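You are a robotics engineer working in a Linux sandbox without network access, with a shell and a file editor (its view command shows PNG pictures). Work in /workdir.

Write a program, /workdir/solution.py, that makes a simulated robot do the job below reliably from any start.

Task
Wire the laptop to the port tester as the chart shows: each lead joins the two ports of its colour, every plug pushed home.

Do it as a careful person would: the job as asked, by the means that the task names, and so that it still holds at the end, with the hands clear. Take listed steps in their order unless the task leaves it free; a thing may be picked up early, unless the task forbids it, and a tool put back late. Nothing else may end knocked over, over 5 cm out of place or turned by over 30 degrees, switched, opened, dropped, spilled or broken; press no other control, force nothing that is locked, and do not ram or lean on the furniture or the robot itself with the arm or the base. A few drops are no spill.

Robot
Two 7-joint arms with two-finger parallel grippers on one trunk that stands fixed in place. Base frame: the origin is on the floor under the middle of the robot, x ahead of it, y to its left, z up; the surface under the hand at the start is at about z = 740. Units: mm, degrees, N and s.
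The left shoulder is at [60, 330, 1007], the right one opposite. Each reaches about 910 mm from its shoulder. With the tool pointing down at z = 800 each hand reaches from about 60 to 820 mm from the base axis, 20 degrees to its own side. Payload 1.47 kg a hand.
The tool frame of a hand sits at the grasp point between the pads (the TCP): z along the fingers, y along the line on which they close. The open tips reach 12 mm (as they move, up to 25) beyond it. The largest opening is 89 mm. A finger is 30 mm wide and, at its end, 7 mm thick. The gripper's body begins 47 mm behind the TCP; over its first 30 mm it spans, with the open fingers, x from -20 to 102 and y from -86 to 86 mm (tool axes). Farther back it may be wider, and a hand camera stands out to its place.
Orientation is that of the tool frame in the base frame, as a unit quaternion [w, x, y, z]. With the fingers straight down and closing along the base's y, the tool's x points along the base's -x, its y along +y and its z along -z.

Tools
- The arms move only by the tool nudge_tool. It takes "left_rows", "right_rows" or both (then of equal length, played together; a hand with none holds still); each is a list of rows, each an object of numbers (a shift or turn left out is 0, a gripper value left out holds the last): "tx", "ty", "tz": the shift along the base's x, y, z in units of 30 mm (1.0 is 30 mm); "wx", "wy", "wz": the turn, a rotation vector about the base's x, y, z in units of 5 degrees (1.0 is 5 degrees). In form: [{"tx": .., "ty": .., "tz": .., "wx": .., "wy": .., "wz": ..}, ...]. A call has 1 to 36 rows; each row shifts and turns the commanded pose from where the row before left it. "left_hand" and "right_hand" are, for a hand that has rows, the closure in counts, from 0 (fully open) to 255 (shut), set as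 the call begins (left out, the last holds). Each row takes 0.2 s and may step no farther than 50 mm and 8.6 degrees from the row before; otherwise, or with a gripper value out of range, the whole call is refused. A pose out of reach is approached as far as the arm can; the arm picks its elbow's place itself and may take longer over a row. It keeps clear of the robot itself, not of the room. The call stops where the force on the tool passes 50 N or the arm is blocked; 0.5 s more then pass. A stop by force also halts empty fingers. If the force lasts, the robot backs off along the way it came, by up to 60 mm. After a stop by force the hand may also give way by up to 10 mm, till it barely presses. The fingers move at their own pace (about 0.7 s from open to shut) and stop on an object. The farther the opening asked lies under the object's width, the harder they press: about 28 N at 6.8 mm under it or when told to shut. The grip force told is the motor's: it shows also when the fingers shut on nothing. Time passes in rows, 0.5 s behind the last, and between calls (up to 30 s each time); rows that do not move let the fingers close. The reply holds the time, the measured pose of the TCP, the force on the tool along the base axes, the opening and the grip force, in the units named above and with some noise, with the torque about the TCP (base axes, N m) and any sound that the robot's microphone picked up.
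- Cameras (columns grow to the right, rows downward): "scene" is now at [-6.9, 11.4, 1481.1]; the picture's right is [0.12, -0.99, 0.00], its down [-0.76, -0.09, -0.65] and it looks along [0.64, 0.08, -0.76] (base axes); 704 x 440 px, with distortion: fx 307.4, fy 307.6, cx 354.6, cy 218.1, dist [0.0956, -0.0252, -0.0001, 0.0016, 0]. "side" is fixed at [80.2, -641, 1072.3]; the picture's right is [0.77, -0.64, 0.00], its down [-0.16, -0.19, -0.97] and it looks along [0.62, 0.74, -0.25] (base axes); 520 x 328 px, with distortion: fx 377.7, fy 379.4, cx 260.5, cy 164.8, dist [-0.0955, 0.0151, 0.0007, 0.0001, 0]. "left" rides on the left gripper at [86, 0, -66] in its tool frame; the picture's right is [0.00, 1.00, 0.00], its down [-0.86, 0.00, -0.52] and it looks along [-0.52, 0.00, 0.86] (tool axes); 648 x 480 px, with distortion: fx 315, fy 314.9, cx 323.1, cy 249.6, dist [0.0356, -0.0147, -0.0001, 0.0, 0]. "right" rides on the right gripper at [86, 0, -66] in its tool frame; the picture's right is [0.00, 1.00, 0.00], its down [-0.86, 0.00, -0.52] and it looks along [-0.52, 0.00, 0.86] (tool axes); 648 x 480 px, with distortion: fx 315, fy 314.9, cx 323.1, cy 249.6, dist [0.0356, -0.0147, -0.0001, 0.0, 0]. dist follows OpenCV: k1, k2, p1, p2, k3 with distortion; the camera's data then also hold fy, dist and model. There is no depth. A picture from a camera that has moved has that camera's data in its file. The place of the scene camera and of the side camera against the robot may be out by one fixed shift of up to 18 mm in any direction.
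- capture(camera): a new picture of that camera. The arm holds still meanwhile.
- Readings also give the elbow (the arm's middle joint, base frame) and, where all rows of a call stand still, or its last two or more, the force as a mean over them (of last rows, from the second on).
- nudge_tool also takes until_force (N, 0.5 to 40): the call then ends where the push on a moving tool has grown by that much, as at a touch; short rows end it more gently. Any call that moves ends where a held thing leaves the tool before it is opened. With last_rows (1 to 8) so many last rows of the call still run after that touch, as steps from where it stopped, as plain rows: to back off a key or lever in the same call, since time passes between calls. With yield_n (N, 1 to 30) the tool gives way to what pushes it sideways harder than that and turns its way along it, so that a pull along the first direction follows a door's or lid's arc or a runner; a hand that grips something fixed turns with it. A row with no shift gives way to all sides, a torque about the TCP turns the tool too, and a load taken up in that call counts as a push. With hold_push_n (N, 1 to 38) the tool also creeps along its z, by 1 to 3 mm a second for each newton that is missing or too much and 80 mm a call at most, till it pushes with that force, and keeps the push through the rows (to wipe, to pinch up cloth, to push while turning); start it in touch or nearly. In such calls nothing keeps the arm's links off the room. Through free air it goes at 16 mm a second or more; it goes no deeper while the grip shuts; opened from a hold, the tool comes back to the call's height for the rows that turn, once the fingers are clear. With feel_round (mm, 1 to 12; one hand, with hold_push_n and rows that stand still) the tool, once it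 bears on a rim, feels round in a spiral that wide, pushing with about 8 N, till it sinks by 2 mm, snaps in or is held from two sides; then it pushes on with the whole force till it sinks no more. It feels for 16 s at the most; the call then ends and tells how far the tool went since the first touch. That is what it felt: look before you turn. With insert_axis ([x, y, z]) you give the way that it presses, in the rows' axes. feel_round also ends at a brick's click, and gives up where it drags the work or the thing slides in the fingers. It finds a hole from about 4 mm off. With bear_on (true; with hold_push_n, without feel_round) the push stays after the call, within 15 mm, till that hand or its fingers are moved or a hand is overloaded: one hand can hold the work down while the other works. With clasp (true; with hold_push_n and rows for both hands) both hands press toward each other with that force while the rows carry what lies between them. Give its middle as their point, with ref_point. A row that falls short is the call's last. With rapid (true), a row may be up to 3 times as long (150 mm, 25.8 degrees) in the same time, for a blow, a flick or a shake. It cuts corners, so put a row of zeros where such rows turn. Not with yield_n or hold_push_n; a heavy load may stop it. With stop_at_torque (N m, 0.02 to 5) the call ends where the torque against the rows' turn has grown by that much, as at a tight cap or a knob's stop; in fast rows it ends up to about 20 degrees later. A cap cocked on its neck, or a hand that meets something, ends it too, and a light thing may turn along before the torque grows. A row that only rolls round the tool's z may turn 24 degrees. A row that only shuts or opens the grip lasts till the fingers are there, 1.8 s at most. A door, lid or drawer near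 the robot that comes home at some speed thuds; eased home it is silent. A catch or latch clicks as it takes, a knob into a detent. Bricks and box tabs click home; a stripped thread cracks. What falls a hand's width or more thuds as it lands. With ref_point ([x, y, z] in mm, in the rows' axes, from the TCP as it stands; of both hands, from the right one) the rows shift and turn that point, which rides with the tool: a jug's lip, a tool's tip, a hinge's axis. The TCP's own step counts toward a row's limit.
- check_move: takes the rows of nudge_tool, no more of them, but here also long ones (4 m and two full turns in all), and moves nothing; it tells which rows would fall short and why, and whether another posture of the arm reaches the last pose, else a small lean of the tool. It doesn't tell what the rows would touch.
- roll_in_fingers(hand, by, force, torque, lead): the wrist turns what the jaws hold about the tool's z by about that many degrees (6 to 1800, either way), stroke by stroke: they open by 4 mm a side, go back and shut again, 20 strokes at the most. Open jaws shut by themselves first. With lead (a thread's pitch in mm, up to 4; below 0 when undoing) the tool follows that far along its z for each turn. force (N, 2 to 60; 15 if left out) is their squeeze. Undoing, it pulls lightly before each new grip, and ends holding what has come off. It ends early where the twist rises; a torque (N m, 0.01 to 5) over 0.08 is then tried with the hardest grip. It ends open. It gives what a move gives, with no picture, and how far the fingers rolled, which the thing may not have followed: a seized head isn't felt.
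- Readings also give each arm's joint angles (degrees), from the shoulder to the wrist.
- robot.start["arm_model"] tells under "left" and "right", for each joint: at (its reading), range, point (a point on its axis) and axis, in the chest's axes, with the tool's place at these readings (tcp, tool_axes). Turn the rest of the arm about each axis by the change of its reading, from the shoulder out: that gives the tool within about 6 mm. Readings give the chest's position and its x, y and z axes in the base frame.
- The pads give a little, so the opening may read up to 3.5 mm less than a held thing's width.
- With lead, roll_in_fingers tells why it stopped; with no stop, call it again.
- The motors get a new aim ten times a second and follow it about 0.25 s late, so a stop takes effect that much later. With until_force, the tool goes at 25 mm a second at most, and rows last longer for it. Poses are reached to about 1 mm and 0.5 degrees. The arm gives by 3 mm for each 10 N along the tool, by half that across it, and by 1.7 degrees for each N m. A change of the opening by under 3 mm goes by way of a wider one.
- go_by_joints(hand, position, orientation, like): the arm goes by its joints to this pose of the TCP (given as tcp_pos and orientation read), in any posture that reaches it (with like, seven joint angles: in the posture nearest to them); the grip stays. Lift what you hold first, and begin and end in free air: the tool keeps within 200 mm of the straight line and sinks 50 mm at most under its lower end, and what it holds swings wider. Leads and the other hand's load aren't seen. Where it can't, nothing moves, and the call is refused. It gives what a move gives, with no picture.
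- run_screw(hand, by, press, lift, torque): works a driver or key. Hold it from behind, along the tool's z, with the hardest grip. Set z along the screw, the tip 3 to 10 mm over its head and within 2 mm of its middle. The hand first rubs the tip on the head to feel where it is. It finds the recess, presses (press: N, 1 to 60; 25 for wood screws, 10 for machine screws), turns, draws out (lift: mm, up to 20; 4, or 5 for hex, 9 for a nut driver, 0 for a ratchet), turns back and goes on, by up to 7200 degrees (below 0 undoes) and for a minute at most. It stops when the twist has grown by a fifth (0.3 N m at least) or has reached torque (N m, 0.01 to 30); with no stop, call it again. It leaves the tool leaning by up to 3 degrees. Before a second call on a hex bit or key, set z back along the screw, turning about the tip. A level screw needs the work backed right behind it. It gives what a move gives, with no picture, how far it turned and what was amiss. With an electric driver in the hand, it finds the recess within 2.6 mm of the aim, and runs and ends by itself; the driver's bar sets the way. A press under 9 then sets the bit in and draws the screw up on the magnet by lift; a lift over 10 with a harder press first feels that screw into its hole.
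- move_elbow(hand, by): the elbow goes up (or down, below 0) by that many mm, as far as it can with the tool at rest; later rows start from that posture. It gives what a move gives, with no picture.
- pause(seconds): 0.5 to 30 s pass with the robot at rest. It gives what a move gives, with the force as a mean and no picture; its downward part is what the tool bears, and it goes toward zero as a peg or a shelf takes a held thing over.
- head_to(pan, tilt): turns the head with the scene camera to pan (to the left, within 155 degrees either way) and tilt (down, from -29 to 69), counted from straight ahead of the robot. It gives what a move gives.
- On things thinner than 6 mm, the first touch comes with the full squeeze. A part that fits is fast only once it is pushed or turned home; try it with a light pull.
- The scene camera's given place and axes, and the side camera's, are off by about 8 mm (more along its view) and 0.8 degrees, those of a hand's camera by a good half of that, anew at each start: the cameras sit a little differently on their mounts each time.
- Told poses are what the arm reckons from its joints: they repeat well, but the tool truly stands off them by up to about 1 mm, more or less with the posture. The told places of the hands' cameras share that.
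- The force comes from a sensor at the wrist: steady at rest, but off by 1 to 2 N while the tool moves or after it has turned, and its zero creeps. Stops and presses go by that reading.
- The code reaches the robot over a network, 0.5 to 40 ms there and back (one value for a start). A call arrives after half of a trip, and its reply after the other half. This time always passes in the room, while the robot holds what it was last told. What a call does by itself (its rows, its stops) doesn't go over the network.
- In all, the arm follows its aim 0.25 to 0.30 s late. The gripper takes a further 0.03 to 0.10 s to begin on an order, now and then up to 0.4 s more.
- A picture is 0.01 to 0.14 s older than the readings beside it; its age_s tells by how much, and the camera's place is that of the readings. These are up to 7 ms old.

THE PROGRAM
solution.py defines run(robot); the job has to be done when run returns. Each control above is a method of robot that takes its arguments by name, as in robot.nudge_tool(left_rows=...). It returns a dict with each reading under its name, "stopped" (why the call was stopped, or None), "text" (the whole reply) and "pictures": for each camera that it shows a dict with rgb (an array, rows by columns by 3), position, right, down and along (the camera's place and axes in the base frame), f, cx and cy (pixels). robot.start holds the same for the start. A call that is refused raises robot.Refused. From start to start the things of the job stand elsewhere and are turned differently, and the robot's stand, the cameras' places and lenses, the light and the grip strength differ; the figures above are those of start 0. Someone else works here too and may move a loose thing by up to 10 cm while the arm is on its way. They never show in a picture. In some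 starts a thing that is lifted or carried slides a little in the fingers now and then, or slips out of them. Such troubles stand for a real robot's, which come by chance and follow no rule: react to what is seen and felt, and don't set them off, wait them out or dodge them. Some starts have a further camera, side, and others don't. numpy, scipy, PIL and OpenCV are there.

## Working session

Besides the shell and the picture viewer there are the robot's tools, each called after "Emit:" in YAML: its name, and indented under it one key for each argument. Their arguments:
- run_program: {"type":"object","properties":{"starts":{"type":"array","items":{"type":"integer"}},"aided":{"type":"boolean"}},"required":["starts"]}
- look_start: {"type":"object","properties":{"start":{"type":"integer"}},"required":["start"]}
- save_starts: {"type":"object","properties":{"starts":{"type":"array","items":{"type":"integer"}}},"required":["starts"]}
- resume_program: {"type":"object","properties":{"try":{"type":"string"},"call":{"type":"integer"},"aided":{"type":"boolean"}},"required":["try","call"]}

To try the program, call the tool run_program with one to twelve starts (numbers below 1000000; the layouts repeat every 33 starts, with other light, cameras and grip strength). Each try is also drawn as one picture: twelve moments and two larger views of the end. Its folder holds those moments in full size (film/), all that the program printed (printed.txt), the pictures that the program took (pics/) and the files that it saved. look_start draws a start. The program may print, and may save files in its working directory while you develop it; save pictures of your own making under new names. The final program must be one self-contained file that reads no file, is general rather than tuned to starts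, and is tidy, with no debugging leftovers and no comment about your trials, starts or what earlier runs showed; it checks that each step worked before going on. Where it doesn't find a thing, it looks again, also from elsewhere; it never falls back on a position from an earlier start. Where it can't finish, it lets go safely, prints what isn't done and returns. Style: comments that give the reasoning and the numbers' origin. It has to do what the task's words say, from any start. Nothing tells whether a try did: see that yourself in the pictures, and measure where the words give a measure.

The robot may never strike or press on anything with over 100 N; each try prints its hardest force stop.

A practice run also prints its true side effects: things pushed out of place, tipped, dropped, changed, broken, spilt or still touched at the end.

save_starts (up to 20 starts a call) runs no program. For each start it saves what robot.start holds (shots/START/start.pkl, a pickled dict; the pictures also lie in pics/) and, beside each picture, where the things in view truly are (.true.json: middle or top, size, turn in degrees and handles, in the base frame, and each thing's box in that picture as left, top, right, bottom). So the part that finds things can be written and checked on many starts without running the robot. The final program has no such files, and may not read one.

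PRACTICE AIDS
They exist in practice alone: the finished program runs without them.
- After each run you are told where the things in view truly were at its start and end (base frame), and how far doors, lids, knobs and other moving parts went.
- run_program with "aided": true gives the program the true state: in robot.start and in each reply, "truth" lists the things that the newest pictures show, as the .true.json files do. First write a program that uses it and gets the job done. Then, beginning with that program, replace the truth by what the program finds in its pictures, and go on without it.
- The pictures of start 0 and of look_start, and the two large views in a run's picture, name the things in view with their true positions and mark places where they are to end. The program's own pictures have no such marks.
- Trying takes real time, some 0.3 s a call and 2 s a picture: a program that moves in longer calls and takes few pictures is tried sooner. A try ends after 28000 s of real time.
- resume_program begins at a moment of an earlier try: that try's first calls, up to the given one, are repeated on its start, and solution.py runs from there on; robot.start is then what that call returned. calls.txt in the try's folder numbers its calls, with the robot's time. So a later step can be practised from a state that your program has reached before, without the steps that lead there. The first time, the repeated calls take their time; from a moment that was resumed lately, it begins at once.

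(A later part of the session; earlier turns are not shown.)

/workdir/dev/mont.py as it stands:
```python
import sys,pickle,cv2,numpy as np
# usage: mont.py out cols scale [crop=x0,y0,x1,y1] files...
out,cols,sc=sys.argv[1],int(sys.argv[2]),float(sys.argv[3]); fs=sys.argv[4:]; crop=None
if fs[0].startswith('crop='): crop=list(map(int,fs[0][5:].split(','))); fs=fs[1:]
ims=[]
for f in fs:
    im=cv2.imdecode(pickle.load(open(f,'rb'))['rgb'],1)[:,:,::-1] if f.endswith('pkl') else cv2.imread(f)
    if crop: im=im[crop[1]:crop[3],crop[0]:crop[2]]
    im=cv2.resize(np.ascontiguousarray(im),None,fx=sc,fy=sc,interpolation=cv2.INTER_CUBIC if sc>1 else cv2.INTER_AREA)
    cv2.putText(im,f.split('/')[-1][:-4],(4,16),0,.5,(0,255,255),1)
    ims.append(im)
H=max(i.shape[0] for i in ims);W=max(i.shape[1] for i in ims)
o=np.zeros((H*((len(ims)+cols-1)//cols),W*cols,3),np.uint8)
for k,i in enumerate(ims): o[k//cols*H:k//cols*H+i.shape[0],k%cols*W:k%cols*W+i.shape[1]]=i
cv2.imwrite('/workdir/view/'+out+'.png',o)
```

```bash
cd /workdir && cat src/g_job.py
```

```text
# ----------------------------------------------------------------------------------------------
# The job
# ----------------------------------------------------------------------------------------------

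# A lead hangs from a level plug in an arc: the TCP is then 312 mm over the free tip and 50 mm ahead of it.
HANG = 312.0
HANG_BACK = 50.0
# From a plugged-in end to the laid-out tip: the lead's 305 mm, less what its bend and its drop take up.
LAY_SPAN = {"tester": 270.0, "laptop": 280.0}
OVER_LOOPS = 135.0  # TCP height at which the fingertips pass 18 mm over the laptop, and over all loops
# Places of each hand, to its own side of the rig, from which the table is surveyed: x, y, heading.
LOOKOUTS = ((-30, 230, 180), (50, 256, 90), (-40, 170, 30), (-30, 430, 180))
ROLL_OVER = 55.0    # a plug on its side tips flat beyond atan(height / width), which is 41 degrees at most
ROUNDS = 50         # of looking and acting: one for each of the 14 plugs, the rest for handovers and mishaps


class Setback(Exception):
    """A step didn't work out; the table has to be looked at again."""


def rolls(colour):
    """Whether a plug is about as high as it is wide, so that its cable's spring can roll it along."""
    return KINDS[colour].width - KINDS[colour].height < 3


def neighbours(colour, finished):
    """To which sides of a tester port finished leads run by, half a pitch off and 40 mm higher."""
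    offsets = [port_y("laptop", other) - port_y("tester", colour) for other in finished]
    return [np.sign(offset) for offset in offsets if abs(offset) < PITCH]


def spans(lead, colour):
    """Whether the tester port of that colour lies between the two ports of a lead."""
    y = port_y("tester", colour)
    return (port_y("tester", lead) - y) * (port_y("laptop", lead) - y) < 0


def sits_well(held):
    """Whether a plug in the fingers can go home: shoulder free, and no more askew than can be made up for.

    The hand can lean by -4 to 20 degrees at a port, and a plug rights itself by 12 more as it goes in.
    """
    return held is not None and -32 < held.rise < 16 and held.along(held.kind.length / 2)[0] > FINGER_HALF


class Job:
    """Wires one lead after the other, choosing each step anew from what the cameras show.

    Choices are made by cost: a handover counts 5, a grasp that is likely to fail about 30.
    """

    def __init__(self, robot):
        self.body = Body(robot)
        self.arms = self.body.arms
        self.rig = self.table = None
        self.home = set()       # (row, colour) of the plugs that are in their ports
        self.doubtful = {}      # those of them that may not be right home, with the mm that they stand out
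        self.pushed = []        # ports whose plugs have been given a further push
        self.misses = []        # holds that have been tried without getting their plug in
        self.crossings = set()  # (upper, lower) of loose leads
        self.twisted = {}       # for each lead, whether its loop crosses itself or will have to

    # ---- Getting ready ----

    def park(self, arm):
        """Out to its own side, clear of the other arm and of its pictures."""
        place = np.array([400.0, arm.side * 560.0, 1020.0])
        if np.linalg.norm(arm.aim - place) > 10:
            arm.go((place, arm.side * 160.0), step=48)

    def make_room(self, arm):
        self.park(self.arms[arm is self.arms[0]])

    def find_rig(self):
        """The rig's rough pose, anywhere in the arms' reach. The hands turn to look round if need be."""
        for arm in self.arms:
            arm.unwind(np.array([470.0, arm.side * 230.0, 1000.0]), arm.side * 15.0)
        for heading in (15.0, 50.0, 90.0):
            found = []
            for arm in self.arms:
                arm.go((arm.aim, arm.side * heading))
                view = arm.look()
                view = View(view.picture, arm.place, arm.opening, arm.mount, colour_cast(view, 0.0))
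                found.append(search_rig(view, np.arange(500, 760, 4.0), np.arange(-450, 450, 4.0), np.arange(-12, 12.1, 3)))
            rig, count = max(found, key=lambda pair: pair[1])
            note("rig", rig.origin, [c for _, c in found])
            if count > 6:  # more than any one row of patches can give
                return rig
        raise Setback("the tester is not to be seen")

    def measure_rig(self, arm, rig):
        """Calibrate an arm's camera on the rig, and find the rig as that arm reckons. True if the fit is good."""
        self.make_room(arm)
        y = arm.side * np.clip(arm.side * rig.origin[1] + 20, -80, 150) - rig.origin[1]
        # Turning the hand through 180 degrees tells an offset of the camera from one of the rig.
        poses = ((-35, 70, 5), (10, 125, 5), (-50, 170, 15), (-30, 150, 70), (-20, 150, 125), (-20, 150, 180))
        views = []
        for x, z, heading in poses if abs(arm.heading) < 90 else poses[::-1]:
            arm.go((rig.at((x, y, z)), arm.side * heading), opening=22, rest=2)
            views.append(arm.look())
        arm.cast = np.median([colour_cast(view, rig.origin[1]) for view in views], 0)
        views = [View(view.picture, view.tcp, arm.opening, np.zeros(6), arm.cast) for view in views]
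        # No turn about the vertical tells the camera's height, so the fingers feel for the table.
        arm.go((rig.at((-110, y, z)), arm.heading),
               (rig.at((-110, y, FINGER_REACH + 16)), arm.side * max(abs(arm.heading), 30)))
        arm.shift(-22 * UP, step=1, until_force=3)
        if abs(arm.place[2] - FINGER_REACH - TABLE_Z) < 2.5:  # else they have met a lead
            rig.origin[2] = arm.place[2] - FINGER_REACH
        arm.shift(150 * UP)
        arm.mount, arm.rig, agreed = calibrate(views, rig)
        note("share", agreed, arm.cast)
        return agreed > 0.6

    def get_ready(self):
        rig = self.find_rig()
        for arm in self.arms:
            for _ in range(3):
                if self.measure_rig(arm, rig):
                    break
                arm.mount = np.zeros(6)
                rig = self.find_rig()
            else:
                raise Setback("the tester's ports can't be measured")
        self.rig = Rig(*np.mean([(*arm.rig.origin, arm.rig.heading) for arm in self.arms], 0))
        self.twisted = {colour: self.lean_for(self.looper(colour), self.rows(colour)[1], colour) is None for colour in KINDS}

    # ---- Choosing the next step ----

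    def rows(self, colour):
        """The rows in the order in which a lead goes into them.

        A lead that rolls goes into the laptop first: that is 80 mm farther from the table's edge,
        so the free plug stays on the table even if the cable springs straight.
        """
        order = ("laptop", "tester") if rolls(colour) else ("tester", "laptop")
        return sorted(order, key=lambda row: (row, colour) not in self.home)

    def next_row(self, colour):
        return next((row for row in self.rows(colour) if (row, colour) not in self.home), None)

    def loose(self, colour):
        return not any((row, colour) in self.home for row in ROWS)

    def lean_for(self, arm, row, colour):
        """The least lean with which an arm reaches a port; None if it takes over 12 degrees.

        The plug has to be picked up with that lean, and more would lift the pads off its sides.
        """
        place = hold_on(seated(self.rig, row, colour), 0).place + FINGER_REACH * UP
        return next((lean for lean in (-4, 0, 4, 8, 12) if arm.slack(place, lean) > 10), None)

    def looper(self, colour):
        """The arm that turns the second plug round by the side on which its port lies.

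        Each wrist can make that half turn one way only. The other way leaves a twisted loop,
        which hangs close before the tester ports that it spans.
        """
        first, second = self.rows(colour)
        return self.arms[port_y(second, colour) < port_y(first, colour)]

    def takers(self, row, colour):
        """The arms that may put that plug in."""
        arms = [arm for arm in self.arms if self.lean_for(arm, row, colour) is not None]
        blocks = row == self.rows(colour)[1] and any(spans(colour, c) and ("tester", c) not in self.home for c in KINDS)
        return [self.looper(colour)] if blocks and self.looper(colour) in arms else arms

    def survey(self, lookouts):
        """Map the table from so many of the LOOKOUTS of each hand."""
        x, y, _ = self.rig.origin
        self.table = Table(self.rig, self.home, (x - STRIP - 60, x + (330 if lookouts > 1 else 120)), (y - 560, y + 620))
        for x, y, heading in reversed(LOOKOUTS[:lookouts]):
            routes = {}
            for arm in self.arms:
                place = arm.within(self.rig.at((x, arm.side * y, 260)))
                if abs(arm.read("joint angles")[2]) > 45:  # the elbow has drifted out to the side
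                    arm.unwind(arm.within(np.r_[arm.aim[:2], place[2]], 30), arm.bearable(arm.heading, arm.aim, 140))
                routes[arm] = arm.route([(place, arm.side * heading)])
            self.body.play(routes, opening=0, rest=1)
            for arm in self.arms:
                view = arm.look()
                self.table.add(view)
                for colour in filter(self.next_row, KINDS):
                    self.table.spot_plugs(view, colour)
        note("survey", *["%s(%.0f,%.0f,h%.0f q%.2f c%.2f)" % (p.colour, *p.middle[:2], p.heading, p.quality, p.crowding[GRIP]) for p in self.table.plugs])
        if lookouts > 1:
            self.crossings = self.table.crossings()

    def fits(self, arm, hold, gap=3.0):
        """Whether the arm gets to a hold with the hand gap mm clear of the rig, and a like margin in its joints."""
        opening = (hold.plug.kind.width if hold.plug else 6) + 8
        return (arm.reaches(hold.place, hold.heading, 2 + 2 * gap, 166 - 2 * gap)
                and hand_fits(arm.rig, self.home, hold.place, hold.heading, opening, gap))

    def order_costs(self):
        """For each loose lead: the trouble of the best order that begins with it."""
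        loose, costs = list(filter(self.loose, KINDS)), {}
        for order in permutations(loose):
            finished, cost = [colour for colour in KINDS if colour not in loose], 0.0
            for index, colour in enumerate(order):
                # Leads beside its port, twisted loops before it, leads that lie on it, loops to lay it over.
                cost += 2 * len(neighbours(colour, finished)) ** 2
                cost += 25 * sum(self.twisted[lead] and spans(lead, colour) for lead in finished) ** 2
                cost += 8 * sum((upper, colour) in self.crossings for upper in order[index + 1:])
                cost += 3 * sum(rolls(colour) and not rolls(lead) for lead in finished)
                finished.append(colour)
            if order:
                costs[order[0]] = min(cost, costs.get(order[0], cost))
        return {colour: cost - min(costs.values()) for colour, cost in costs.items()}

    def dearer(self, holds):
        """Holds in the order of their cost. Each miss adds 3 to all holds of its lead, and 30 to those like it.

        What has been missed four times is something else of that colour, and is left alone.
        """
        priced = []
        for hold in holds:
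            alike = [bool(miss.plug) == bool(hold.plug) and np.linalg.norm((miss.place - hold.place)[:2]) < 25
                     for miss in self.misses if miss.colour == hold.colour]
            if sum(alike) < 4:
                priced.append(hold._replace(cost=hold.cost + 3 * len(alike) + 27 * sum(alike)))
        return sorted(priced, key=lambda hold: hold.cost)

    def options(self, colour, order):
        """(cost, arm, hold) for the ways to go on with a lead."""
        row = self.next_row(colour)
        holds = self.table.plug_holds(colour) + self.table.cable_holds(colour)
        if not self.loose(colour):
            # If the free end lies badly or is hidden, the other plug can be drawn and the lead laid out anew.
            first = self.rows(colour)[0]
            holds.append(hold_on(seated(self.rig, first, colour), 0, cost=50)._replace(port=first))
        holds = self.dearer(holds)
        for arm in self.arms:
            hold = next((h for h in holds if (arm in self.takers(h.port, colour) if h.port else self.fits(arm, h))), None)
            if hold is None:
                continue
            cost = hold.cost - 0.001 * arm.slack(hold.place)
            target = hold.port or row
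            cost += 0.1 * max(self.lean_for(arm, target, colour), 0) if arm in self.takers(target, colour) else 5
            if self.loose(colour) or hold.port:
                laying = self.lay_spot(arm, colour)[-1]
                cost += min(0.1 * laying + 0.003 * laying ** 2, 30)
            else:
                cost += 3 * (arm is not self.looper(colour))
            if self.loose(colour):
                # A begun lead comes before a loose one, and one that lies before the ports before others.
                cost += 80 + order[colour] - 25 * self.table.among_loops(hold.place, KINDS)
                cost += 0.1 * self.hang_spot(arm, hold)[1] * any((upper, colour) in self.crossings for upper in order)
            yield cost, arm, hold

    def choose(self):
        """The arm and the hold for the next step; both None if there is none."""
        order = self.order_costs()
        options = [option for colour in filter(self.next_row, KINDS) for option in self.options(colour, order)]
        note("options", *["%s/%s/%s %.1f" % (h.colour, a.name[0], "u" if h.port else "p" if h.plug else "c", c) for c, a, h in options], order)
        return min(options, key=lambda option: option[0], default=(None, None, None))[1:]

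    # ---- Picking up and setting down ----

    def look_twice(self, arm, hold):
        """Two views of a hold, 90 mm apart. The hand stays 55 mm ahead, so that its shadow misses it."""
        height = max(self.rig.origin[2] + OVER_LOOPS, hold.place[2] + 105)
        over = np.r_[(hold.place + 55 * toward(hold.heading))[:2], height]
        aside = 45 * toward(hold.heading + 90)
        aside *= np.copysign(1.0, aside @ (over - arm.shoulder))
        outer = arm.within(over + aside)
        views = []
        for place in sorted((outer, arm.within(outer - 2 * aside)), key=lambda p: np.linalg.norm(p - arm.aim)):
            arm.go((place, arm.bearable(arm.wound(hold.heading, hold.place), place)), opening=25, rest=1)
            views.append(arm.look())
        return views

    def close_look(self, arm, hold):
        """The hold as it is now, measured from close by. If it has moved much, the hand follows and looks again."""
        for _ in range(3):
            views = self.look_twice(arm, hold)
            near = Table(arm.rig, self.home, *[(c - 130, c + 130) for c in hold.place[:2]])
            if hold.plug:
                near.locate_plugs(views, hold.colour)
                holds = near.plug_holds(hold.colour)
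            else:
                # This map has only a part of the lead, so the survey's sense of the heading is kept.
< truncated lines 282-423 >
...r) else 8) * self.rig.axes[:, 0]
        room = table.room(colour)
        free = np.min([table.read(room, rests + back * toward(runs + 12 * np.sign(runs))) + 0.3 * max(back - 45, 0)
                       for back in range(0, 121, 15)], 0)
        # Room for the fingers, no bend so sharp that a plug rolls off, away from the edge, in reach while it hangs.
        cost = 2 * np.maximum(42 - free, 0) + 0.05 * abs(headings - runs) + rolls(colour) * np.maximum(abs(runs) - 52, 0)
        cost += 0.02 * np.maximum((85 if rolls(colour) else 110) - table.read(table.inward, rests), 0) ** 1.8
        cost += 3 * np.maximum(-arm.slack(tips + HANG_BACK * toward(headings) + HANG * UP), 0)
        # The bent cable leaves the free plug turned by 1.45 times the run's angle; an arm has to take it so.
        grips = rests + 25 * toward(runs)
        takes = {a: (a in self.takers(second, colour)) & a.reaches(grips, 180 + 1.45 * runs, 25, 152) for a in self.arms}
        cost += 30 * ~np.any(list(takes.values()), 0) + 10 * ~takes[self.looper(colour)] + 40 * table.among_loops(grips)
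        best = cost.argmin()
        return tips[best], headings[best], runs[best], cost[best]

    def hang_spot(self, arm, hold):
        """Where the hand lifts a loose lead to, and by how much that falls short of the best place.

        A lead that lies across it or is twisted round it comes along and slides off below the hand,
        up to its own length away. So the place is beside the rig, 300 mm in from the table's edge.
        From among the loops a lead goes straight up instead, so that it doesn't rake through them.
        """
        y = self.rig.local(hold.place - 120 * toward(hold.heading))[1]
        if hold.port or self.table.among_loops(hold.place):
            top = self.rig.at((-60, self.rig.local(hold.place)[1], HANG + 20))
        else:
            top = self.rig.at((300 - STRIP, np.copysign(np.clip(abs(y), 235, 400), y), HANG + 20))
            top += HANG_BACK * toward(hold.heading)
        return arm.within(top), np.linalg.norm(arm.within(top) - top)

    def lay_out(self, arm, row, hold):
        """Lift a lead till it hangs free, and trail it toward its port. Gives where its free tip lies."""
        tip, heading, run, _ = self.lay_spot(arm, hold.colour)
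        top, _ = self.hang_spot(arm, hold)
        note("lay", self.lay_spot(arm, hold.colour)[-1], tip, heading, run)
        stops = [(place, arm.bearable(arm.heading, place, 160))
                 for place in (arm.within(arm.aim + 50 * UP, 3), top, arm.within(top + 70 * UP))]
        # It is turned round there too: a lead that falls near the edge may spring off the table.
        self.carry(arm, *stops, (stops[-1][0], arm.bearable(heading, stops[-1][0], 145)), step=20, ramp=4)

        def hand(along, height):
            return arm.within(tip + along * toward(run) + HANG_BACK * toward(heading) + height * UP, 3)

        # The stiff cable lags behind the hand and creeps back in about two seconds: ten still rows.
        self.carry(arm, (hand(-20, HANG + 70), heading), ramp=4, rest=10)
        # The tip touches down with the hand already on its way, so the plug tips over backward and lies upright.
        self.carry(arm, (hand(-20, HANG + 10), heading), (hand(90, HANG - 27), heading),
                   (hand(170, HANG - 97), 0.7 * heading), self.way_in(arm, row, hold.colour), step=22)
        return tip

    # ---- Plugging in ----

    def plugged(self, arm, row, colour):
        """The TCP's place and the hand's lean with the held plug home."""
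        lean = np.clip(-arm.held.rise, self.lean_for(arm, row, colour), 20)
        tip = seated(arm.rig, row, colour).tip
        return tip - tool_axes(arm.rig.heading, lean) @ FLIP @ arm.held.tip, lean

    def way_in(self, arm, row, colour):
        """The stop from which the hand comes down before a port: at the tester, to the side of a lead that runs by."""
        aside = -12 * sum(neighbours(colour, [c for r, c in self.home if r == "laptop"])) * (row == "tester")
        height = OVER_LOOPS - (13 if row == "tester" else 5)  # a little lower gives the arm more reach
        place = arm.rig.at((ROW_MIDDLE[row][0] - 55, port_y(row, colour) + aside, height))
        return place, arm.rig.heading, self.plugged(arm, row, colour)[1]

    def bring(self, arm, row, colour):
        """Carry the held plug to 32 mm before its seat."""
        rig, stops = arm.rig, []
        goal, _ = self.plugged(arm, row, colour)
        above, heading, lean = self.way_in(arm, row, colour)
        anchor = anchor_of(rig, self.home, colour)
        if anchor is not None:
            # The second plug rises with its cable slack, and turns round before the ports to make the loop.
            out = (arm.aim - anchor)[:2]
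            lifted = np.r_[anchor[:2] + out * min(1.0, 0.75 * CABLE / np.linalg.norm(out)), rig.origin[2] + OVER_LOOPS]
            via = rig.at((-70, rig.local((anchor + goal) / 2)[1], OVER_LOOPS + 10))
            if row == "tester":
                via = rig.at((-100, port_y(row, colour) + 30 * self.looper(colour).side, OVER_LOOPS + 10))
            stops = [(arm.aim + 20 * UP, arm.heading), (arm.within(lifted), arm.heading),
                     (arm.within(via), 0.4 * arm.heading)]
        stops += [(place, heading, lean) for place in (above, np.r_[above[:2], goal[2] + 4], goal - 32 * rig.axes[:, 0])]
        self.carry(arm, *stops, rest=1, step=30)

    def check_grip(self, arm):
        """Look between the fingers; if the plug has slid or tilted by more than the picture's scatter, give its new seat."""
        seen, shift = plug_in_hand(arm.look(), arm.held)
        note("inhand", shift, seen.rise - arm.held.rise, seen.quality, arm.held.pose)
        return seen if seen.quality > 0.5 and (abs(shift) > 1.3 or abs(seen.rise - arm.held.rise) > 7) else arm.held

    def press(self, arm):
        """Push along the port. True once the plug is heard to snap in.

        The first push stays under the 24 N at which a round plug slides in the fingers.
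        """
        for force, step in ((17, 1.5), (30, 1.0)):
            arm.shift(20 * arm.rig.axes[:, 0], step=step, until_force=force)
            if self.body.snapped or not arm.holding:
                break
            note("JAM", force, arm.rig.local(arm.place)[0])
        return self.body.snapped

    def enter(self, arm, goal, tip):
        """From just before the port: go straight in, and if the nose meets the rim, feel round. True if home.

        6 N is well over the sensor's 2 N of error, and too little to shift the plug in the fingers.
        The nose has found the port if that push comes only when it is 2.5 mm past the face.
        """
        ahead = arm.rig.axes[:, 0]
        for feel in (False, True):
            if feel:
                arm.shift(goal - (tip + 1) * ahead - arm.aim, step=3)
                arm.shift(np.zeros(3), rest=2, hold_push_n=20, feel_round=4, insert_axis=list(map(float, ahead)))
            else:
                arm.shift((tip + 10) * ahead, step=1.5, until_force=6)
            note("contact", "-", "-", "short", (goal - arm.place) @ ahead, "tip", tip, "off", arm.place - goal)
            entered = arm.holding and (goal - arm.place) @ ahead < tip - 2.5
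            if self.body.snapped or entered and self.press(arm):
                note("pushed", "-", "-", "short", (goal - arm.place) @ ahead, True, "off", arm.place - goal)
                return True
            if not arm.holding:
                break
        return False

    def insert(self, arm, row, colour):
        """Plug in. If the seat that the picture gave doesn't work, the second go is with the seat as grasped."""
        tip, ahead, grasped = KINDS[colour].tip, arm.rig.axes[:, 0], arm.held
        for again in (False, True):
            arm.held = grasped if again and arm.held is not grasped else self.check_grip(arm)
            if not sits_well(arm.held):
                continue
            goal, lean = self.plugged(arm, row, colour)
            self.carry(arm, (goal - (tip + 4) * ahead, arm.rig.heading, lean))
            if self.enter(arm, goal, tip):
                self.leave_home(arm, row, colour)
                return
            note("NOSNAP")
            if not arm.holding:  # it may have stayed in the port, part of the way in
                self.home.add((row, colour))
                self.doubtful[row, colour] = 0.0
                raise Setback("lost at the port")
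            arm.shift(arm.place - arm.aim - 0.5 * ahead)
            self.carry(arm, (goal - 32 * ahead, arm.rig.heading, lean), step=10)
        raise Setback("it doesn't go in")

    def leave_home(self, arm, row, colour):
        """Take the push off before the fingers open, or the arm would spring ahead."""
        self.home.add((row, colour))
        self.doubtful.pop((row, colour), None)
        arm.shift(arm.place - arm.aim - 0.5 * arm.rig.axes[:, 0])
        self.let_go(arm, 7.0)

    def grasp_in_port(self, arm, row, colour):
        plug = seated(arm.rig, row, colour)
        plug = Plug(colour, (*plug.along(-self.doubtful.get((row, colour), 0.0)), *plug.pose[3:]))
        self.grasp(arm, hold_on(plug, 0)._replace(port=row), max(self.lean_for(arm, row, colour), 0))

    def unplug(self, arm, row, colour):
        """Draw a plug straight out, with no more force than it takes to put it in."""
        self.grasp_in_port(arm, row, colour)
        if not arm.shift(-25 * arm.rig.axes[:, 0], step=1.5, until_force=17) or not arm.holding:
            arm.width = None
            self.doubtful[row, colour] = 0.0
            raise Setback("it doesn't come out")
        self.home.remove((row, colour))
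        self.doubtful.pop((row, colour), None)

    def attempt(self, arm, hold):
        """Take a lead by that hold and plug it in, or else set it down better. True if a further plug is home."""
        colour = hold.colour
        note("JOB", arm.name, colour, hold.port or self.next_row(colour), "UNPLUG" if hold.port else "plug" if hold.plug else "CABLE")
        self.make_room(arm)
        if hold.port:
            self.unplug(arm, hold.port, colour)
        row, root = self.next_row(colour), self.table.root(colour)
        takes = arm in self.takers(row, colour)
        if not hold.port:
            hold = self.close_look(arm, hold)
            self.grasp(arm, hold, max(self.lean_for(arm, row, colour), 0) if takes and hold.plug else 0.0)
        try:
            if takes and sits_well(arm.held):
                if self.loose(colour):
                    root = self.lay_out(arm, row, hold)
                else:
                    self.twisted[colour] = arm is not self.looper(colour)
                self.bring(arm, row, colour)
                self.insert(arm, row, colour)
                return not hold.port
        except Setback:
            if not arm.holding:
                raise
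            note("HELD", _why())
        self.set_down(arm, hold, root)
        return False

    # ---- Checking ----

    def inspect(self):
        """Look at all ports from three places. A plug that is gone is loose again, one that stands out doubtful."""
        views, self.body.popped = [], False
        for y in (95, 10, -75):
            place = self.rig.at((35, y, 180))
            arm = max(self.arms, key=lambda a: min(a.slack(place), 30) - 0.01 * np.linalg.norm(a.aim - place))
            self.make_room(arm)
            arm.go((arm.within(place), arm.bearable(arm.side * 5.0, place, 165)), opening=80, rest=1)
            views.append(arm.look())
        outs = {port: plug_in_port(views, seated(self.rig, *port)) for port in self.home}
        note("inspect", {port: out for port, out in outs.items() if out != 0})
        self.home -= {port for port, out in outs.items() if out is None}
        self.doubtful = {port: outs[port] for port in self.home if outs[port] or port in self.doubtful}

    def to_push(self):
        """The doubtful ports. Three pushes are enough: each visit among the loops can pull another plug."""
        return [port for port in self.doubtful if self.pushed.count(port) < 3]

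    def push_home(self, row, colour):
        """Grip a doubtful plug where it is and push it till it snaps or won't go farther."""
        self.pushed.append((row, colour))
        arm = max(self.arms, key=lambda a: a.slack(self.rig.port(row, colour)))
        note("JOB", arm.name, colour, row, "PUSH")
        self.make_room(arm)
        try:
            self.grasp_in_port(arm, row, colour)
            self.press(arm)
            self.leave_home(arm, row, colour)
        except Setback:
            self.let_go(arm, 7.0)

    def work(self):
        """Look, choose and act, till an inspection finds every plug home or nothing is left to try."""
        lookouts = 2
        for _ in range(ROUNDS):
            if self.to_push() or self.body.popped or not any(map(self.next_row, KINDS)):
                self.inspect()
                ports = self.to_push()
                for port in ports:
                    self.push_home(*port)
                if not any(map(self.next_row, KINDS)):
                    if not ports:
                        return
                    continue
            self.survey(lookouts)
            arm, hold = self.choose()
            if hold is None or hold.port:  # before giving up or undoing anything, look from all sides
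                if lookouts < len(LOOKOUTS):
                    self.survey(len(LOOKOUTS))
                    arm, hold = self.choose()
                if hold is None:
                    break
            try:
                done, lookouts = self.attempt(arm, hold), 1
            except Setback:
                note("SETBACK", _why())
                done, lookouts = False, 2
                self.give_up(arm)
            self.misses = [miss for miss in self.misses + [hold] if not (done and miss.colour == hold.colour)]
        self.inspect()

    def finish(self):
        """Clear the hands and say what isn't done."""
        for arm in self.arms:
            try:
                if arm.width is not None:
                    self.give_up(arm)
                self.park(arm)
            except self.body.robot.Refused as refusal:
                print(f"The {arm.name} hand can't be cleared: {refusal}")
        undone = [f"the {colour} plug {'may not be right home' if (row, colour) in self.home else 'is not'} in the {row}"
                  for colour in KINDS for row in ROWS if (row, colour) not in self.home or (row, colour) in self.doubtful]
        print("Not done: " + "; ".join(undone) if undone else "All seven leads are wired, every plug home.")


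def run(robot):
    job = Job(robot)
    try:
        job.get_ready()
        job.work()
    except Exception as trouble:  # whatever it is, the hands still have to let go and get clear
        print("Stopped:", trouble)
    job.finish()
```

```bash
cd /workdir && sed -n 280,425p src/g_job.py
```

```text
            else:
                # This map has only a part of the lead, so the survey's sense of the heading is kept.
                near.add(views[0])
                holds = [h._replace(heading=hold.heading + (h.heading - hold.heading + 90) % 180 - 90)
                         for h in self.dearer(near.cable_holds(hold.colour)) if h.cost < hold.cost + 25]
                holds = list(filter(None, (raise_hold(views, h) for h in holds)))
            holds.sort(key=lambda h: h.cost + 0.2 * np.linalg.norm(h.place - hold.place))
            former, hold = hold, next((h for gap in (3.0, 1.5) for h in holds if self.fits(arm, h, gap)), None)
            if hold is None:
                raise Setback("it is no longer where it was seen")
            note("close", hold.place - arm.rig.origin[2] * UP, hold.heading, hold.cost, *((hold.plug.pose, hold.plug.quality, hold.plug.crowding[GRIP]) if hold.plug else ()))
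            if np.linalg.norm(hold.place - former.place) < 25 and abs(wrap(hold.heading - former.heading)) < 25:
                break
        return hold

    def grasp(self, arm, hold, lean=0.0):
        """Take hold from above, with 4 mm to spare a side and the hand leaning so much against the plug."""
        plug, table = hold.plug, arm.rig.origin[2]
        width, height = (plug.kind.width, plug.kind.height) if plug else (4.0, 6.0)
        heading = arm.wound(hold.heading, hold.place)
        lean = np.clip(lean + (plug.rise if plug and abs(plug.rise) > 7 else 0.0), -35, 20)
        lowest = table + FINGER_HALF * abs(np.sin(np.radians(lean)))  # a leaning finger lands on its corner
        goal = np.r_[hold.place[:2], max(hold.place[2], lowest)] - FINGER_REACH * tool_axes(heading, lean)[:, 2]
        over = arm.within(np.r_[goal[:2], max(table + OVER_LOOPS - 10, goal[2] + 40)], 2, lean if hold.port else 0.0)
        if not arm.go((over, heading, lean), (goal + (height + 3) * UP, heading, lean), opening=max(width, 6) + 8, step=30):
            raise Setback("the hand doesn't get there")
        # The last bit goes by feel: where the thing lies on the table, right down to it and a hair back.
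        free = arm.shift(-(height + 3 + 4 * (hold.place[2] < lowest + 1.5)) * UP, step=1.5, until_force=3)
        early = arm.place[2] - goal[2]
        if not free:
            arm.shift((arm.place[2] + (0.7 if early < 1.5 else 1.5) - arm.aim[2]) * UP)
        note("touched", early)
        if early > height - 4:
            raise Setback("a finger has landed on something")
        arm.shut()
        if plug and arm.opening > width + 1.5 and early < 1.5:  # a cable beside it is caught too: grip above that
            arm.open(width + 8)
            arm.shift(4 * UP)
            arm.shut()
        note("grasp", hold.colour, "touched", early, "w", arm.opening, arm.read("grip_force"), arm.place[2] - FINGER_REACH - table, "lean", lean)
        if not 0.6 * min(width, height) < arm.opening < width + 2 or arm.read("grip_force") < 8:
            raise Setback("the fingers don't hold what they should")
        arm.width, arm.held = arm.opening, None
        if plug and abs(arm.opening - width) < 1.1:  # else it is on its side
            middle = (plug.middle - arm.place) @ arm.axes @ FLIP * (1, 0, 1)
            arm.held = Plug(plug.colour, (*middle, 0, plug.rise - lean, 0))

    def carry(self, arm, *stops, **options):
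        done = arm.go(*stops, **options)
        if not arm.holding:
            raise Setback("lost on the way")
        if not done:
            raise Setback("stopped on the way")

    def let_go(self, arm, wider=10.0):
        """Open a little and rise straight out from between the leads."""
        arm.open(arm.opening + wider)
        arm.width = arm.held = None
        if abs(arm.tilt) > 10:  # the plug lies on the lower finger, which is drawn out from under it
            arm.shift(-60 * arm.aim_axes[:, 2])
        above = np.r_[arm.aim[:2], max(arm.aim[2], self.rig.origin[2] + OVER_LOOPS + 15)]
        arm.go((arm.within(above, 3, arm.lean * toward(arm.heading)[0]), arm.heading, arm.lean))

    def give_up(self, arm):
        """Let go after a setback. What is still in the fingers is first lowered till it touches."""
        if arm.holding:
            arm.shift((self.rig.origin[2] + FINGER_REACH - arm.aim[2]) * UP, step=5, until_force=3)
        self.let_go(arm)

    def rest_spot(self, arm, hold, root, reach, on_side):
        """A free place and a heading for what the arm holds, within reach of root, from where it can go in next."""
        colour, table = hold.colour, self.table
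        # How far the lead goes on beyond the fingers.
        tail = 30.0 if hold.plug else 80.0 if self.loose(colour) else np.clip(290 - reach, 60, 150)
        places = table.places[::8, ::8].reshape(-1, 1, 3)
        bends = np.arange(-75.0, 76.0, 15.0)
        headings = arm.wound(heading_of(places - root) + bends, places)
        ends = places + (tail - 20) * toward(headings)
        # Room for the fingers and for the plug, away from the table's edge, from the ports and from the loops.
        room = table.room(colour)
        cost = 3 * np.maximum(30 - table.read(room, places), 0) + 3 * np.maximum(45 - table.read(room, ends), 0)
        cost += np.maximum(70 - np.minimum(table.read(table.inward, places), table.read(table.inward, ends)), 0) ** 1.3
        cost += 2 * np.maximum(self.rig.local(ends)[..., 0] + 50, 0)
        cost += 60 * (table.among_loops(places) | table.among_loops(ends))
        # A short move with little bending and a nearly straight cable, which then doesn't spring back.
        spare = reach - 8 - 0.25 * abs(bends) - np.linalg.norm(places - root, axis=2)
        cost += 0.1 * abs(np.linalg.norm((places - arm.aim)[..., :2], axis=2) - 60) + 0.1 * abs(bends)
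        cost += 0.05 * abs(headings - arm.heading) + 0.3 * np.maximum(spare, 0)
        cost += 1000 * (spare < 0) * (not self.loose(colour))
        # To be rolled over, a plug lies along the table's edge: the hand then tilts out over that edge.
        cost += 0.7 * on_side * abs(abs(wrap(headings)) - 90)
        # Not where this lead has lain badly before.
        cost += sum(15 * (np.linalg.norm(ends - miss.place, axis=2) < 80)
                    for miss in self.misses if miss.colour == colour and miss.plug)
        # In reach of this arm, and of one that can plug it in.
        takers = self.takers(self.next_row(colour), colour)
        cost += 1000 * ~arm.reaches(places, headings, 15, 150)
        cost += 30 * ~np.any([a.reaches(ends, headings, 10, 150) for a in takers], 0)
        cost += 3 * np.maximum(40 - np.max([a.slack(ends + FINGER_REACH * UP) for a in takers], 0), 0)
        for i, j in zip(*np.unravel_index(np.argsort(cost, axis=None)[:300], cost.shape)):
            if hand_fits(self.rig, self.home, places[i, 0], headings[i, j], arm.width + 10):
                note("set down", places[i, 0], headings[i, j], cost[i, j], "reach", reach, "tail", tail)
                return places[i, 0], headings[i, j]
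        raise Setback("there is no room to set it down")

    def set_down(self, arm, hold, root):
        """Lay what can't go in as it is held where it can be picked up better. root: where its cable comes from."""
        anchor = anchor_of(self.rig, self.home, hold.colour)
        if anchor is None:
            reach = np.linalg.norm((arm.aim - root)[:2])
        else:
            reach = CABLE - 5 if hold.plug else np.linalg.norm(hold.place - anchor)
        on_side = bool(hold.plug) and arm.width < hold.plug.kind.width - 1.1
        spot, heading = self.rest_spot(arm, hold, root, reach, on_side)
        goal = spot + (FINGER_REACH + 2) * UP
        stops = []
        for part, turned in ((0.1, 0.0), (0.5, 0.5), (1.0, 1.0)):
            place = np.r_[(arm.aim + part * (goal - arm.aim))[:2], self.table.z + OVER_LOOPS]
            if anchor is not None:  # keep the cable slack; it runs 22 mm under the TCP
                out = place - 22 * UP - anchor
                out[2] = min(out[2], 0.65 * (reach - 18))
                out[:2] *= min(1.0, np.sqrt((reach - 18) ** 2 - out[2] ** 2) / np.linalg.norm(out[:2]))
                place = anchor + 22 * UP + out
            stops.append((arm.within(place), arm.heading + turned * (heading - arm.heading)))
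        lean, tilt = np.clip(-arm.held.rise, -25, 25) if arm.held else 0.0, 0.0
        if on_side:
            tilt = -np.copysign(ROLL_OVER, wrap(heading))
            stops.append((*stops[-1], 0.0, tilt))
            goal = spot + 20 * UP - FINGER_REACH * tool_axes(heading, 0.0, tilt)[:, 2]  # the knuckles hang 16 mm lower
        self.carry(arm, *stops, (goal + 12 * UP, heading, lean, tilt), step=20)
        arm.shift(-12 * UP, step=2, until_force=3)
        self.let_go(arm)

    # ---- Laying a lead out, so that its second plug comes to lie well ----

    def lay_spot(self, arm, colour):
        """Where the free tip is to lie: that place, the hand's heading there, the lead's heading, the cost."""
        table, (first, second) = self.table, self.rows(colour)
        anchor = np.r_[anchor_of(self.rig, {(first, colour)}, colour)[:2], table.z]
        runs = np.arange(-89.0, 90.0, 2.0)
        tips = anchor - LAY_SPAN[first] * toward(runs)
        headings = arm.bearable(runs, tips + 80 * toward(runs), 145)
        # Plugging in drags the free plug 20 mm along, and the cable's spring moves it outward, a round one most.
        rests = tips + 20 * toward(runs) - (20 if rolls(colour) else 8) * self.rig.axes[:, 0]
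        room = table.room(colour)
        free = np.min([table.read(room, rests + back * toward(runs + 12 * np.sign(runs))) + 0.3 * max(back - 45, 0)
```

```bash
cd /workdir && cat src/f_table.py
```

```text
# ----------------------------------------------------------------------------------------------
# What lies on the table
# ----------------------------------------------------------------------------------------------

# Where the fingers can take a lead: on a plug's body or, with plug None, on its cable.
# port is the row that the plug sits in, if any.
Hold = namedtuple("Hold", "colour place heading plug cost port", defaults=(None,))


def seated(rig, row, colour):
    """A plug as it sits when it is home: its shoulder against the port's face."""
    middle = rig.port(row, colour) - rig.axes[:, 0] * KINDS[colour].length / 2
    return Plug(colour, (*middle, rig.heading, 0, 0))


def anchor_of(rig, home, colour):
    """Where the cable leaves the plug that is home; None for a lead that is still loose."""
    for row in ROWS:
        if (row, colour) in home:
            return seated(rig, row, colour).along(-KINDS[colour].length / 2 - RELIEF)
    return None


def hold_on(plug, table, cost=0.0, grip=GRIP):
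    """The fingertips come level with the plug's underside."""
    place = plug.along(grip) + tool_axes(plug.heading, plug.rise)[:, 2] * plug.kind.height / 2
    return Hold(plug.colour, np.r_[place[:2], max(place[2], table)], plug.heading, plug, cost)


def raise_hold(views, hold):
    """A hold on a cable from the first view, at the height where the second view has that cable too."""
    stretch = hold.place + CABLE_Z * UP + np.outer(np.arange(-10.0, 11.0, 2.0), toward(hold.heading))
    rays = stretch - views[0].place
    points = stretch + np.multiply.outer(np.arange(61.0), rays / rays[:, 2:])
    uv = views[1].project(points)
    seen = np.minimum(sample(views[1].likeness(hold.colour), uv), 1) * views[1].shows(uv)
    agreed = gaussian_filter1d(seen.mean(1), 1.5, mode="nearest")
    height = agreed.argmax()
    # Where there is room under the cable, the fingertips go 8 mm below its middle.
    place = np.r_[points[height].mean(0)[:2], hold.place[2] + max(height + CABLE_Z - 8, 0)]
    return hold._replace(place=place, cost=hold.cost + 0.2 * height) if agreed[height] > 0.45 else None


def plug_boxes(rig, home, length=33):
    """The plugs in their ports, in the rig's frame."""
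    ports = [rig.local(rig.port(row, colour)) for row, colour in home]
    return [((x - length, x), (y - 13, y + 13), (z - 9, z + 9)) for x, y, z in ports]


def solid_boxes(rig, home):
    return [TESTER_BOX, LAPTOP_BOX] + plug_boxes(rig, home)


def hand_fits(rig, home, place, heading, opening, gap=3.0):
    """Whether the hand stays clear of the rig by gap with its fingertips down at place."""
    # Along the heading, half the width and the height over the tips of: tips, fingers, joints, links, body, camera.
    parts = (((-15, 15), opening / 2 + 7, 0), ((-15, 15), opening / 2 + 15, 17), ((-17, 17), opening / 2 + 25, 40),
             ((-20, 20), opening / 2 + 45, 55), ((-38, 38), 70, 72), ((-102, -38), 16, 72))
    points = np.array([(x, y, z - gap) for (back, front), half, z in parts
                       for x in np.linspace(back - gap, front + gap, 7) for y in np.linspace(-half - gap, half + gap, 9)])
    x, y, z = rig.local(place + points @ turn("z", heading).T).T
    return not any(((xs[0] < x) & (x < xs[1]) & (ys[0] < y) & (y < ys[1]) & (z < zs[1])).any()
                   for xs, ys, zs in solid_boxes(rig, home))


def share(mask, size):
    """For each cell, how much of the square of that size round it is set."""
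    return cv2.blur(np.float32(mask), (size, size))


class Table(Plan):
    """A map of a part of the table, filled in view by view."""

    def __init__(self, rig, home, x_range, y_range):
        super().__init__(np.round(x_range), np.round(y_range))
        self.rig, self.home, self.z = rig, home, rig.origin[2]
        self.places = np.stack([self.x, self.y, np.full(self.x.shape, self.z)], -1)
        self.inward = rig.local(self.places)[..., 0] + STRIP
        self.grey = np.zeros(self.x.shape, bool)
        self.colours = {colour: np.zeros(self.x.shape, bool) for colour in KINDS}
        self.range = np.full(self.x.shape, np.inf)
        self.plugs = []

    def add(self, view):
        """Each cell is taken from the nearest camera that shows it."""
        pixels = self.pixels(view, self.z + CABLE_Z)
        distance = np.linalg.norm(self.places - view.place, axis=2)
        nearer = (flatten(self.unmasked(view), pixels) > 0) & (distance < self.range) & (self.inward > 0)
        self.range[nearer] = distance[nearer]
        _, sat, value = (flatten(channel, pixels) for channel in view.hsv)
        plain = nearer & (sat < 0.17)
        if plain.any():
            self.grey[nearer] = (plain & (value > 0.45 * np.median(value[plain])))[nearer]
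        for colour in KINDS:
            self.colours[colour][nearer] = flatten(view.likeness(colour), pixels)[nearer] > 0.45

    def unmasked(self, view, colour="white"):
        """The pixels that show no fixed thing of that colour. Much of the rig is white, so all of it counts."""
        boxes = solid_boxes(self.rig, self.home)
        if colour != "white":
            boxes = plug_boxes(self.rig, [port for port in self.home if port[1] == colour], 48)
            for patch in PATCHES:
                half = (4, 19, 19) if patch.upright else (12, 19, 2)
                boxes += [np.add(patch.middle, np.outer((-1, 1), half)).T] * (patch.colour == colour)
        usable = view.free.copy()
        for box in boxes:
            view.fill(usable, self.rig.at(corners(box)), 0)
        return usable

    def _lumps(self, view, colour, usable):
        """Lumps of a colour, without those on the chart behind the laptop. White shows only against the table."""
        lumps = [(lump, *self.rig.local(lump)) for lump in spot_lumps(view, colour, self, self.z, usable)]
        return [lump for lump, x, y, _ in lumps if (x > 2 - STRIP or colour != "white") and (x < 220 or abs(y) > 230)]

    def spot_plugs(self, view, colour):
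        """Note what may be plugs in one view, taking them to lie flat on the table."""
        usable = self.unmasked(view, colour)
        for lump in self._lumps(view, colour, usable):
            rough = match_plug(view, colour, lump, usable)
            if rough.quality > 0.5:
                plug = fit_plug([view], rough, (5, 5, 0, 10, 0, 0))
                plug.quality = (plug.quality + min(rough.quality, 1.0)) / 2
                # Among the finished leads a plug may hang well above the table, and then fits badly.
                self._keep(view, plug, 0.45 if self.home and abs(self.rig.local(lump)[1]) < 260 else 0.7)

    def locate_plugs(self, views, colour):
        """Note the plugs that two views agree on, however they lie."""
        usable = self.unmasked(views[0], colour)
        for lump in self._lumps(views[0], colour, usable):
            self._keep(views[0], locate_plug(views, colour, lump, usable), 0.65)

    def _keep(self, view, plug, least):
        same = [p for p in self.plugs if p.colour == plug.colour and np.linalg.norm(p.middle - plug.middle) < 35]
        if plug.quality > max([least] + [p.quality for p in same]):
            plug.crowding = {grip: self._crowding(view, plug, grip) for grip in (GRIP, *NOSE_GRIPS)}
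            self.plugs = [p for p in self.plugs if p not in same] + [plug]

    def _crowding(self, view, plug, grip):
        """The share of the fingers' landing places, left and right of a plug, that leads take up."""
        kind, usable = plug.kind, self.unmasked(view)
        view.fill(usable, plug.at(corners([(-size / 2 - 2, size / 2 + 2) for size in kind[2:5]])), 0)
        spots = [(x + grip, side * (kind.width / 2 + y), 3 - kind.height / 2)
                 for x in range(-17, 18) for y in range(2, 13) for side in (-1, 1)]
        uv = view.project(plug.middle + spots @ turn("z", plug.heading).T)
        taken = np.any([sample(view.likeness(colour), uv) > 0.5 for colour in KINDS], 0)
        return float(np.mean(taken & view.shows(uv, usable)))

    def lead(self, colour):
        """The cells of a lead: its colour on the grey table, without wide things such as cloth or tray."""
        cells = self.colours[colour] & (self.inward > 9)  # the table's edge glints white
        cells &= (share(share(cells, 41) > 0.62, 71) < 1e-4) & (share(self.grey, 41) > 0.3)
        # Specks such as metal tips are left out.
        _, labels, stats, _ = cv2.connectedComponentsWithStats(cv2.dilate(np.uint8(cells), disc(11)))
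        return np.uint8(cells & (np.hypot(stats[:, 2], stats[:, 3]) > 55)[labels])

    def room(self, colour):
        """For each cell, how far the nearest thing is that is neither bare table nor that lead."""
        others = np.any([self.lead(other) for other in KINDS if other != colour], 0)
        bare = cv2.morphologyEx(np.uint8(self.grey), cv2.MORPH_CLOSE, disc(5))
        free = (bare | cv2.dilate(self.lead(colour), disc(27))) & ~others
        return cv2.distanceTransform(free | (self.inward < 6), cv2.DIST_L2, 5)

    def crossings(self):
        """The pairs (upper, lower) of leads that cross: the upper one fills a short gap in the lower."""
        leads = {colour: self.lead(colour) for colour in KINDS}
        cover = {}
        for lower, cells in leads.items():
            bridged = np.zeros_like(cells)
            for heading in range(0, 180, 10):
                end = np.round(17 * toward(heading)[:2]).astype(int)
                line = cv2.line(np.zeros((35, 35), np.uint8), (17 - end).tolist(), (17 + end).tolist(), 1)
                bridged |= cv2.morphologyEx(cells, cv2.MORPH_CLOSE, line)
            cover.update({(upper, lower): int(np.sum(bridged & ~cells & leads[upper])) for upper in KINDS})
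        note("cover", {k: v for k, v in cover.items() if v})
        return {(upper, lower) for upper, lower in cover if cover[upper, lower] > 0.35 * cover[lower, upper] + 5}

    def among_loops(self, places, colours=None):
        """Where a hand would bear on the loops of these leads (else, the finished ones). That can pull a plug."""
        x, y, _ = np.moveaxis(self.rig.local(places), -1, 0)
        colours = colours or [colour for colour in KINDS if all((row, colour) in self.home for row in ROWS)]
        ends = [[port_y(row, colour) for row in ROWS] for colour in colours]
        return (x > -LOOP_REACH - 20) & np.any([(min(ys) - 30 < y) & (y < max(ys) + 30) for ys in ends], 0)

    def plug_holds(self, colour):
        """The grips on the plugs of a colour. Each thing that is likely to spoil a grasp costs about 30:
        a cable across a finger's landing place (a tenth of its area), a metal nose there, loops, a poor fit.
        """
        holds = []
        for plug in (plug for plug in self.plugs if plug.colour == colour):
            for grip, crowding in plug.crowding.items():
                # Metal noses are as grey as the table, so the crowding misses them.
                noses = sum(np.linalg.norm(other.tip - plug.along(grip)) < 26 for other in self.plugs if other is not plug)
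                cost = 300 * max(crowding - 0.02, 0) + 30 * noses + 40 * self.among_loops(plug.along(grip))
                cost += 60 * max(0.85 - plug.quality, 0) + 30 * (plug.quality < 0.65) + (grip - GRIP)
                holds.append(hold_on(plug, self.z, cost, grip))
        return holds

    def cable_holds(self, colour):
        """Straight, free stretches of the cable, heading for its nearer free end; cheapest near that end.

        They cost 25 at least, since they only serve to drag a plug to where it can be taken.
        """
        cells = self.lead(colour)
        points = self.places[cells > 0]
        room, root, holds = self.room(colour), self.root(colour), []
        # Moving the first third of a plugged-in cable would only kink it.
        least, span = (0.0, CABLE / 2) if anchor_of(self.rig, self.home, colour) is None else (CABLE / 3, CABLE)
        for point in points[::12]:
            near = points[np.linalg.norm(points - point, axis=1) < 16]
            if len(near) > 40 and np.linalg.norm(point - root) >= least:
                spreads, directions = np.linalg.eigh(np.cov(near.T))
                place, along = near.mean(0), directions[:, 2]
                # A 4 mm cable through that circle has a variance of 85 along it and under 2 across.
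                if spreads[2] > 50 and spreads[1] < 5 and self.read(room, place) > 12:
                    cost = 0.1 * abs(span - 30 - np.linalg.norm(place - root)) + max(22 - self.read(room, place), 0)
                    cost += 40 * self.among_loops(place)
                    outward = along * np.sign(along @ (place - root))
                    holds.append(Hold(colour, place, heading_of(outward), None, 25 + cost))
        return sorted(holds, key=lambda hold: hold.cost)

    def root(self, colour):
        """The place from which a lead's free end comes: its anchor, or the middle of a loose lead.

        One that doesn't show is taken to lie under the loops, since nothing else hides it.
        """
        anchor = anchor_of(self.rig, self.home, colour)
        if anchor is not None:
            return anchor
        points = self.places[self.lead(colour) > 0]
        return points.mean(0) if len(points) else self.rig.at((-LOOP_REACH / 2, 0, 0))
```

```bash
cd /workdir && ls runs/034_start149/pics/*.png | sed 's/.*\///' | tr '\n' ' ' | cut -c1-1800; echo; head -5 runs/034_start149/calls.txt | cut -c1-250; python dev/mont.py a 3 0.8 $(ls runs/034_start149/pics/*.png | tail -11 | head -8) $(ls runs/034_start149/pics/*.png | tail -2|head -1)
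```

```text
000_left.png 000_right.png 000_scene.png 000_side.png 004_left.png 007_right.png 011_left.png 013_left.png 016_left.png 018_left.png 021_left.png 023_left.png 031_right.png 034_right.png 036_right.png 039_right.png 041_right.png 043_right.png 052_left.png 053_right.png 056_left.png 057_right.png 061_right.png 063_right.png 077_right.png 089_left.png 090_right.png 094_left.png 096_left.png 103_left.png 113_left.png 114_right.png 118_left.png 120_left.png 133_left.png 142_left.png 143_right.png 146_right.png 148_right.png 155_right.png 164_left.png 165_right.png 169_right.png 171_right.png 182_right.png 191_left.png 192_right.png 196_left.png 198_left.png 204_left.png 214_left.png 215_right.png 219_left.png 221_left.png 231_left.png 240_left.png 241_right.png 244_right.png 246_right.png 252_right.png 262_left.png 263_right.png 267_right.png 269_right.png 279_left.png 280_right.png 284_left.png 286_left.png 297_left.png 305_left.png 306_right.png 309_right.png 311_right.png 318_right.png 326_left.png 327_right.png 331_left.png 333_left.png 343_left.png 344_right.png 347_right.png 349_right.png 360_right.png 369_left.png 370_right.png 373_right.png 375_right.png 381_right.png 393_right.png 411_left.png 412_right.png 415_left.png 417_left.png 424_left.png 432_left.png 433_right.png 436_left.png 438_left.png 449_left.png 458_left.png 459_right.png 462_left.png 464_left.png 471_left.png 480_left.png 482_left.png 485_right.png 487_left.png 488_right.png 491_left.png 492_right.png 495_left.png 496_right.png 498_left.png 499_right.png 501_left.png 502_right.png 514_left.png 516_left.png 519_right.png 521_left.png 522_right.png 524_left.png 525_right.png 528_right.png 530_right.png 534_left.png 535_right.png 537_left.png 538_right.png 541_right.png 544_right.png 548_left.png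 549_r

1 1.9 s go_by_joints
2 3.2 s go_by_joints
3 4.0 s nudge_tool
4 4.0 s capture
5 5.4 s nudge_tool
```

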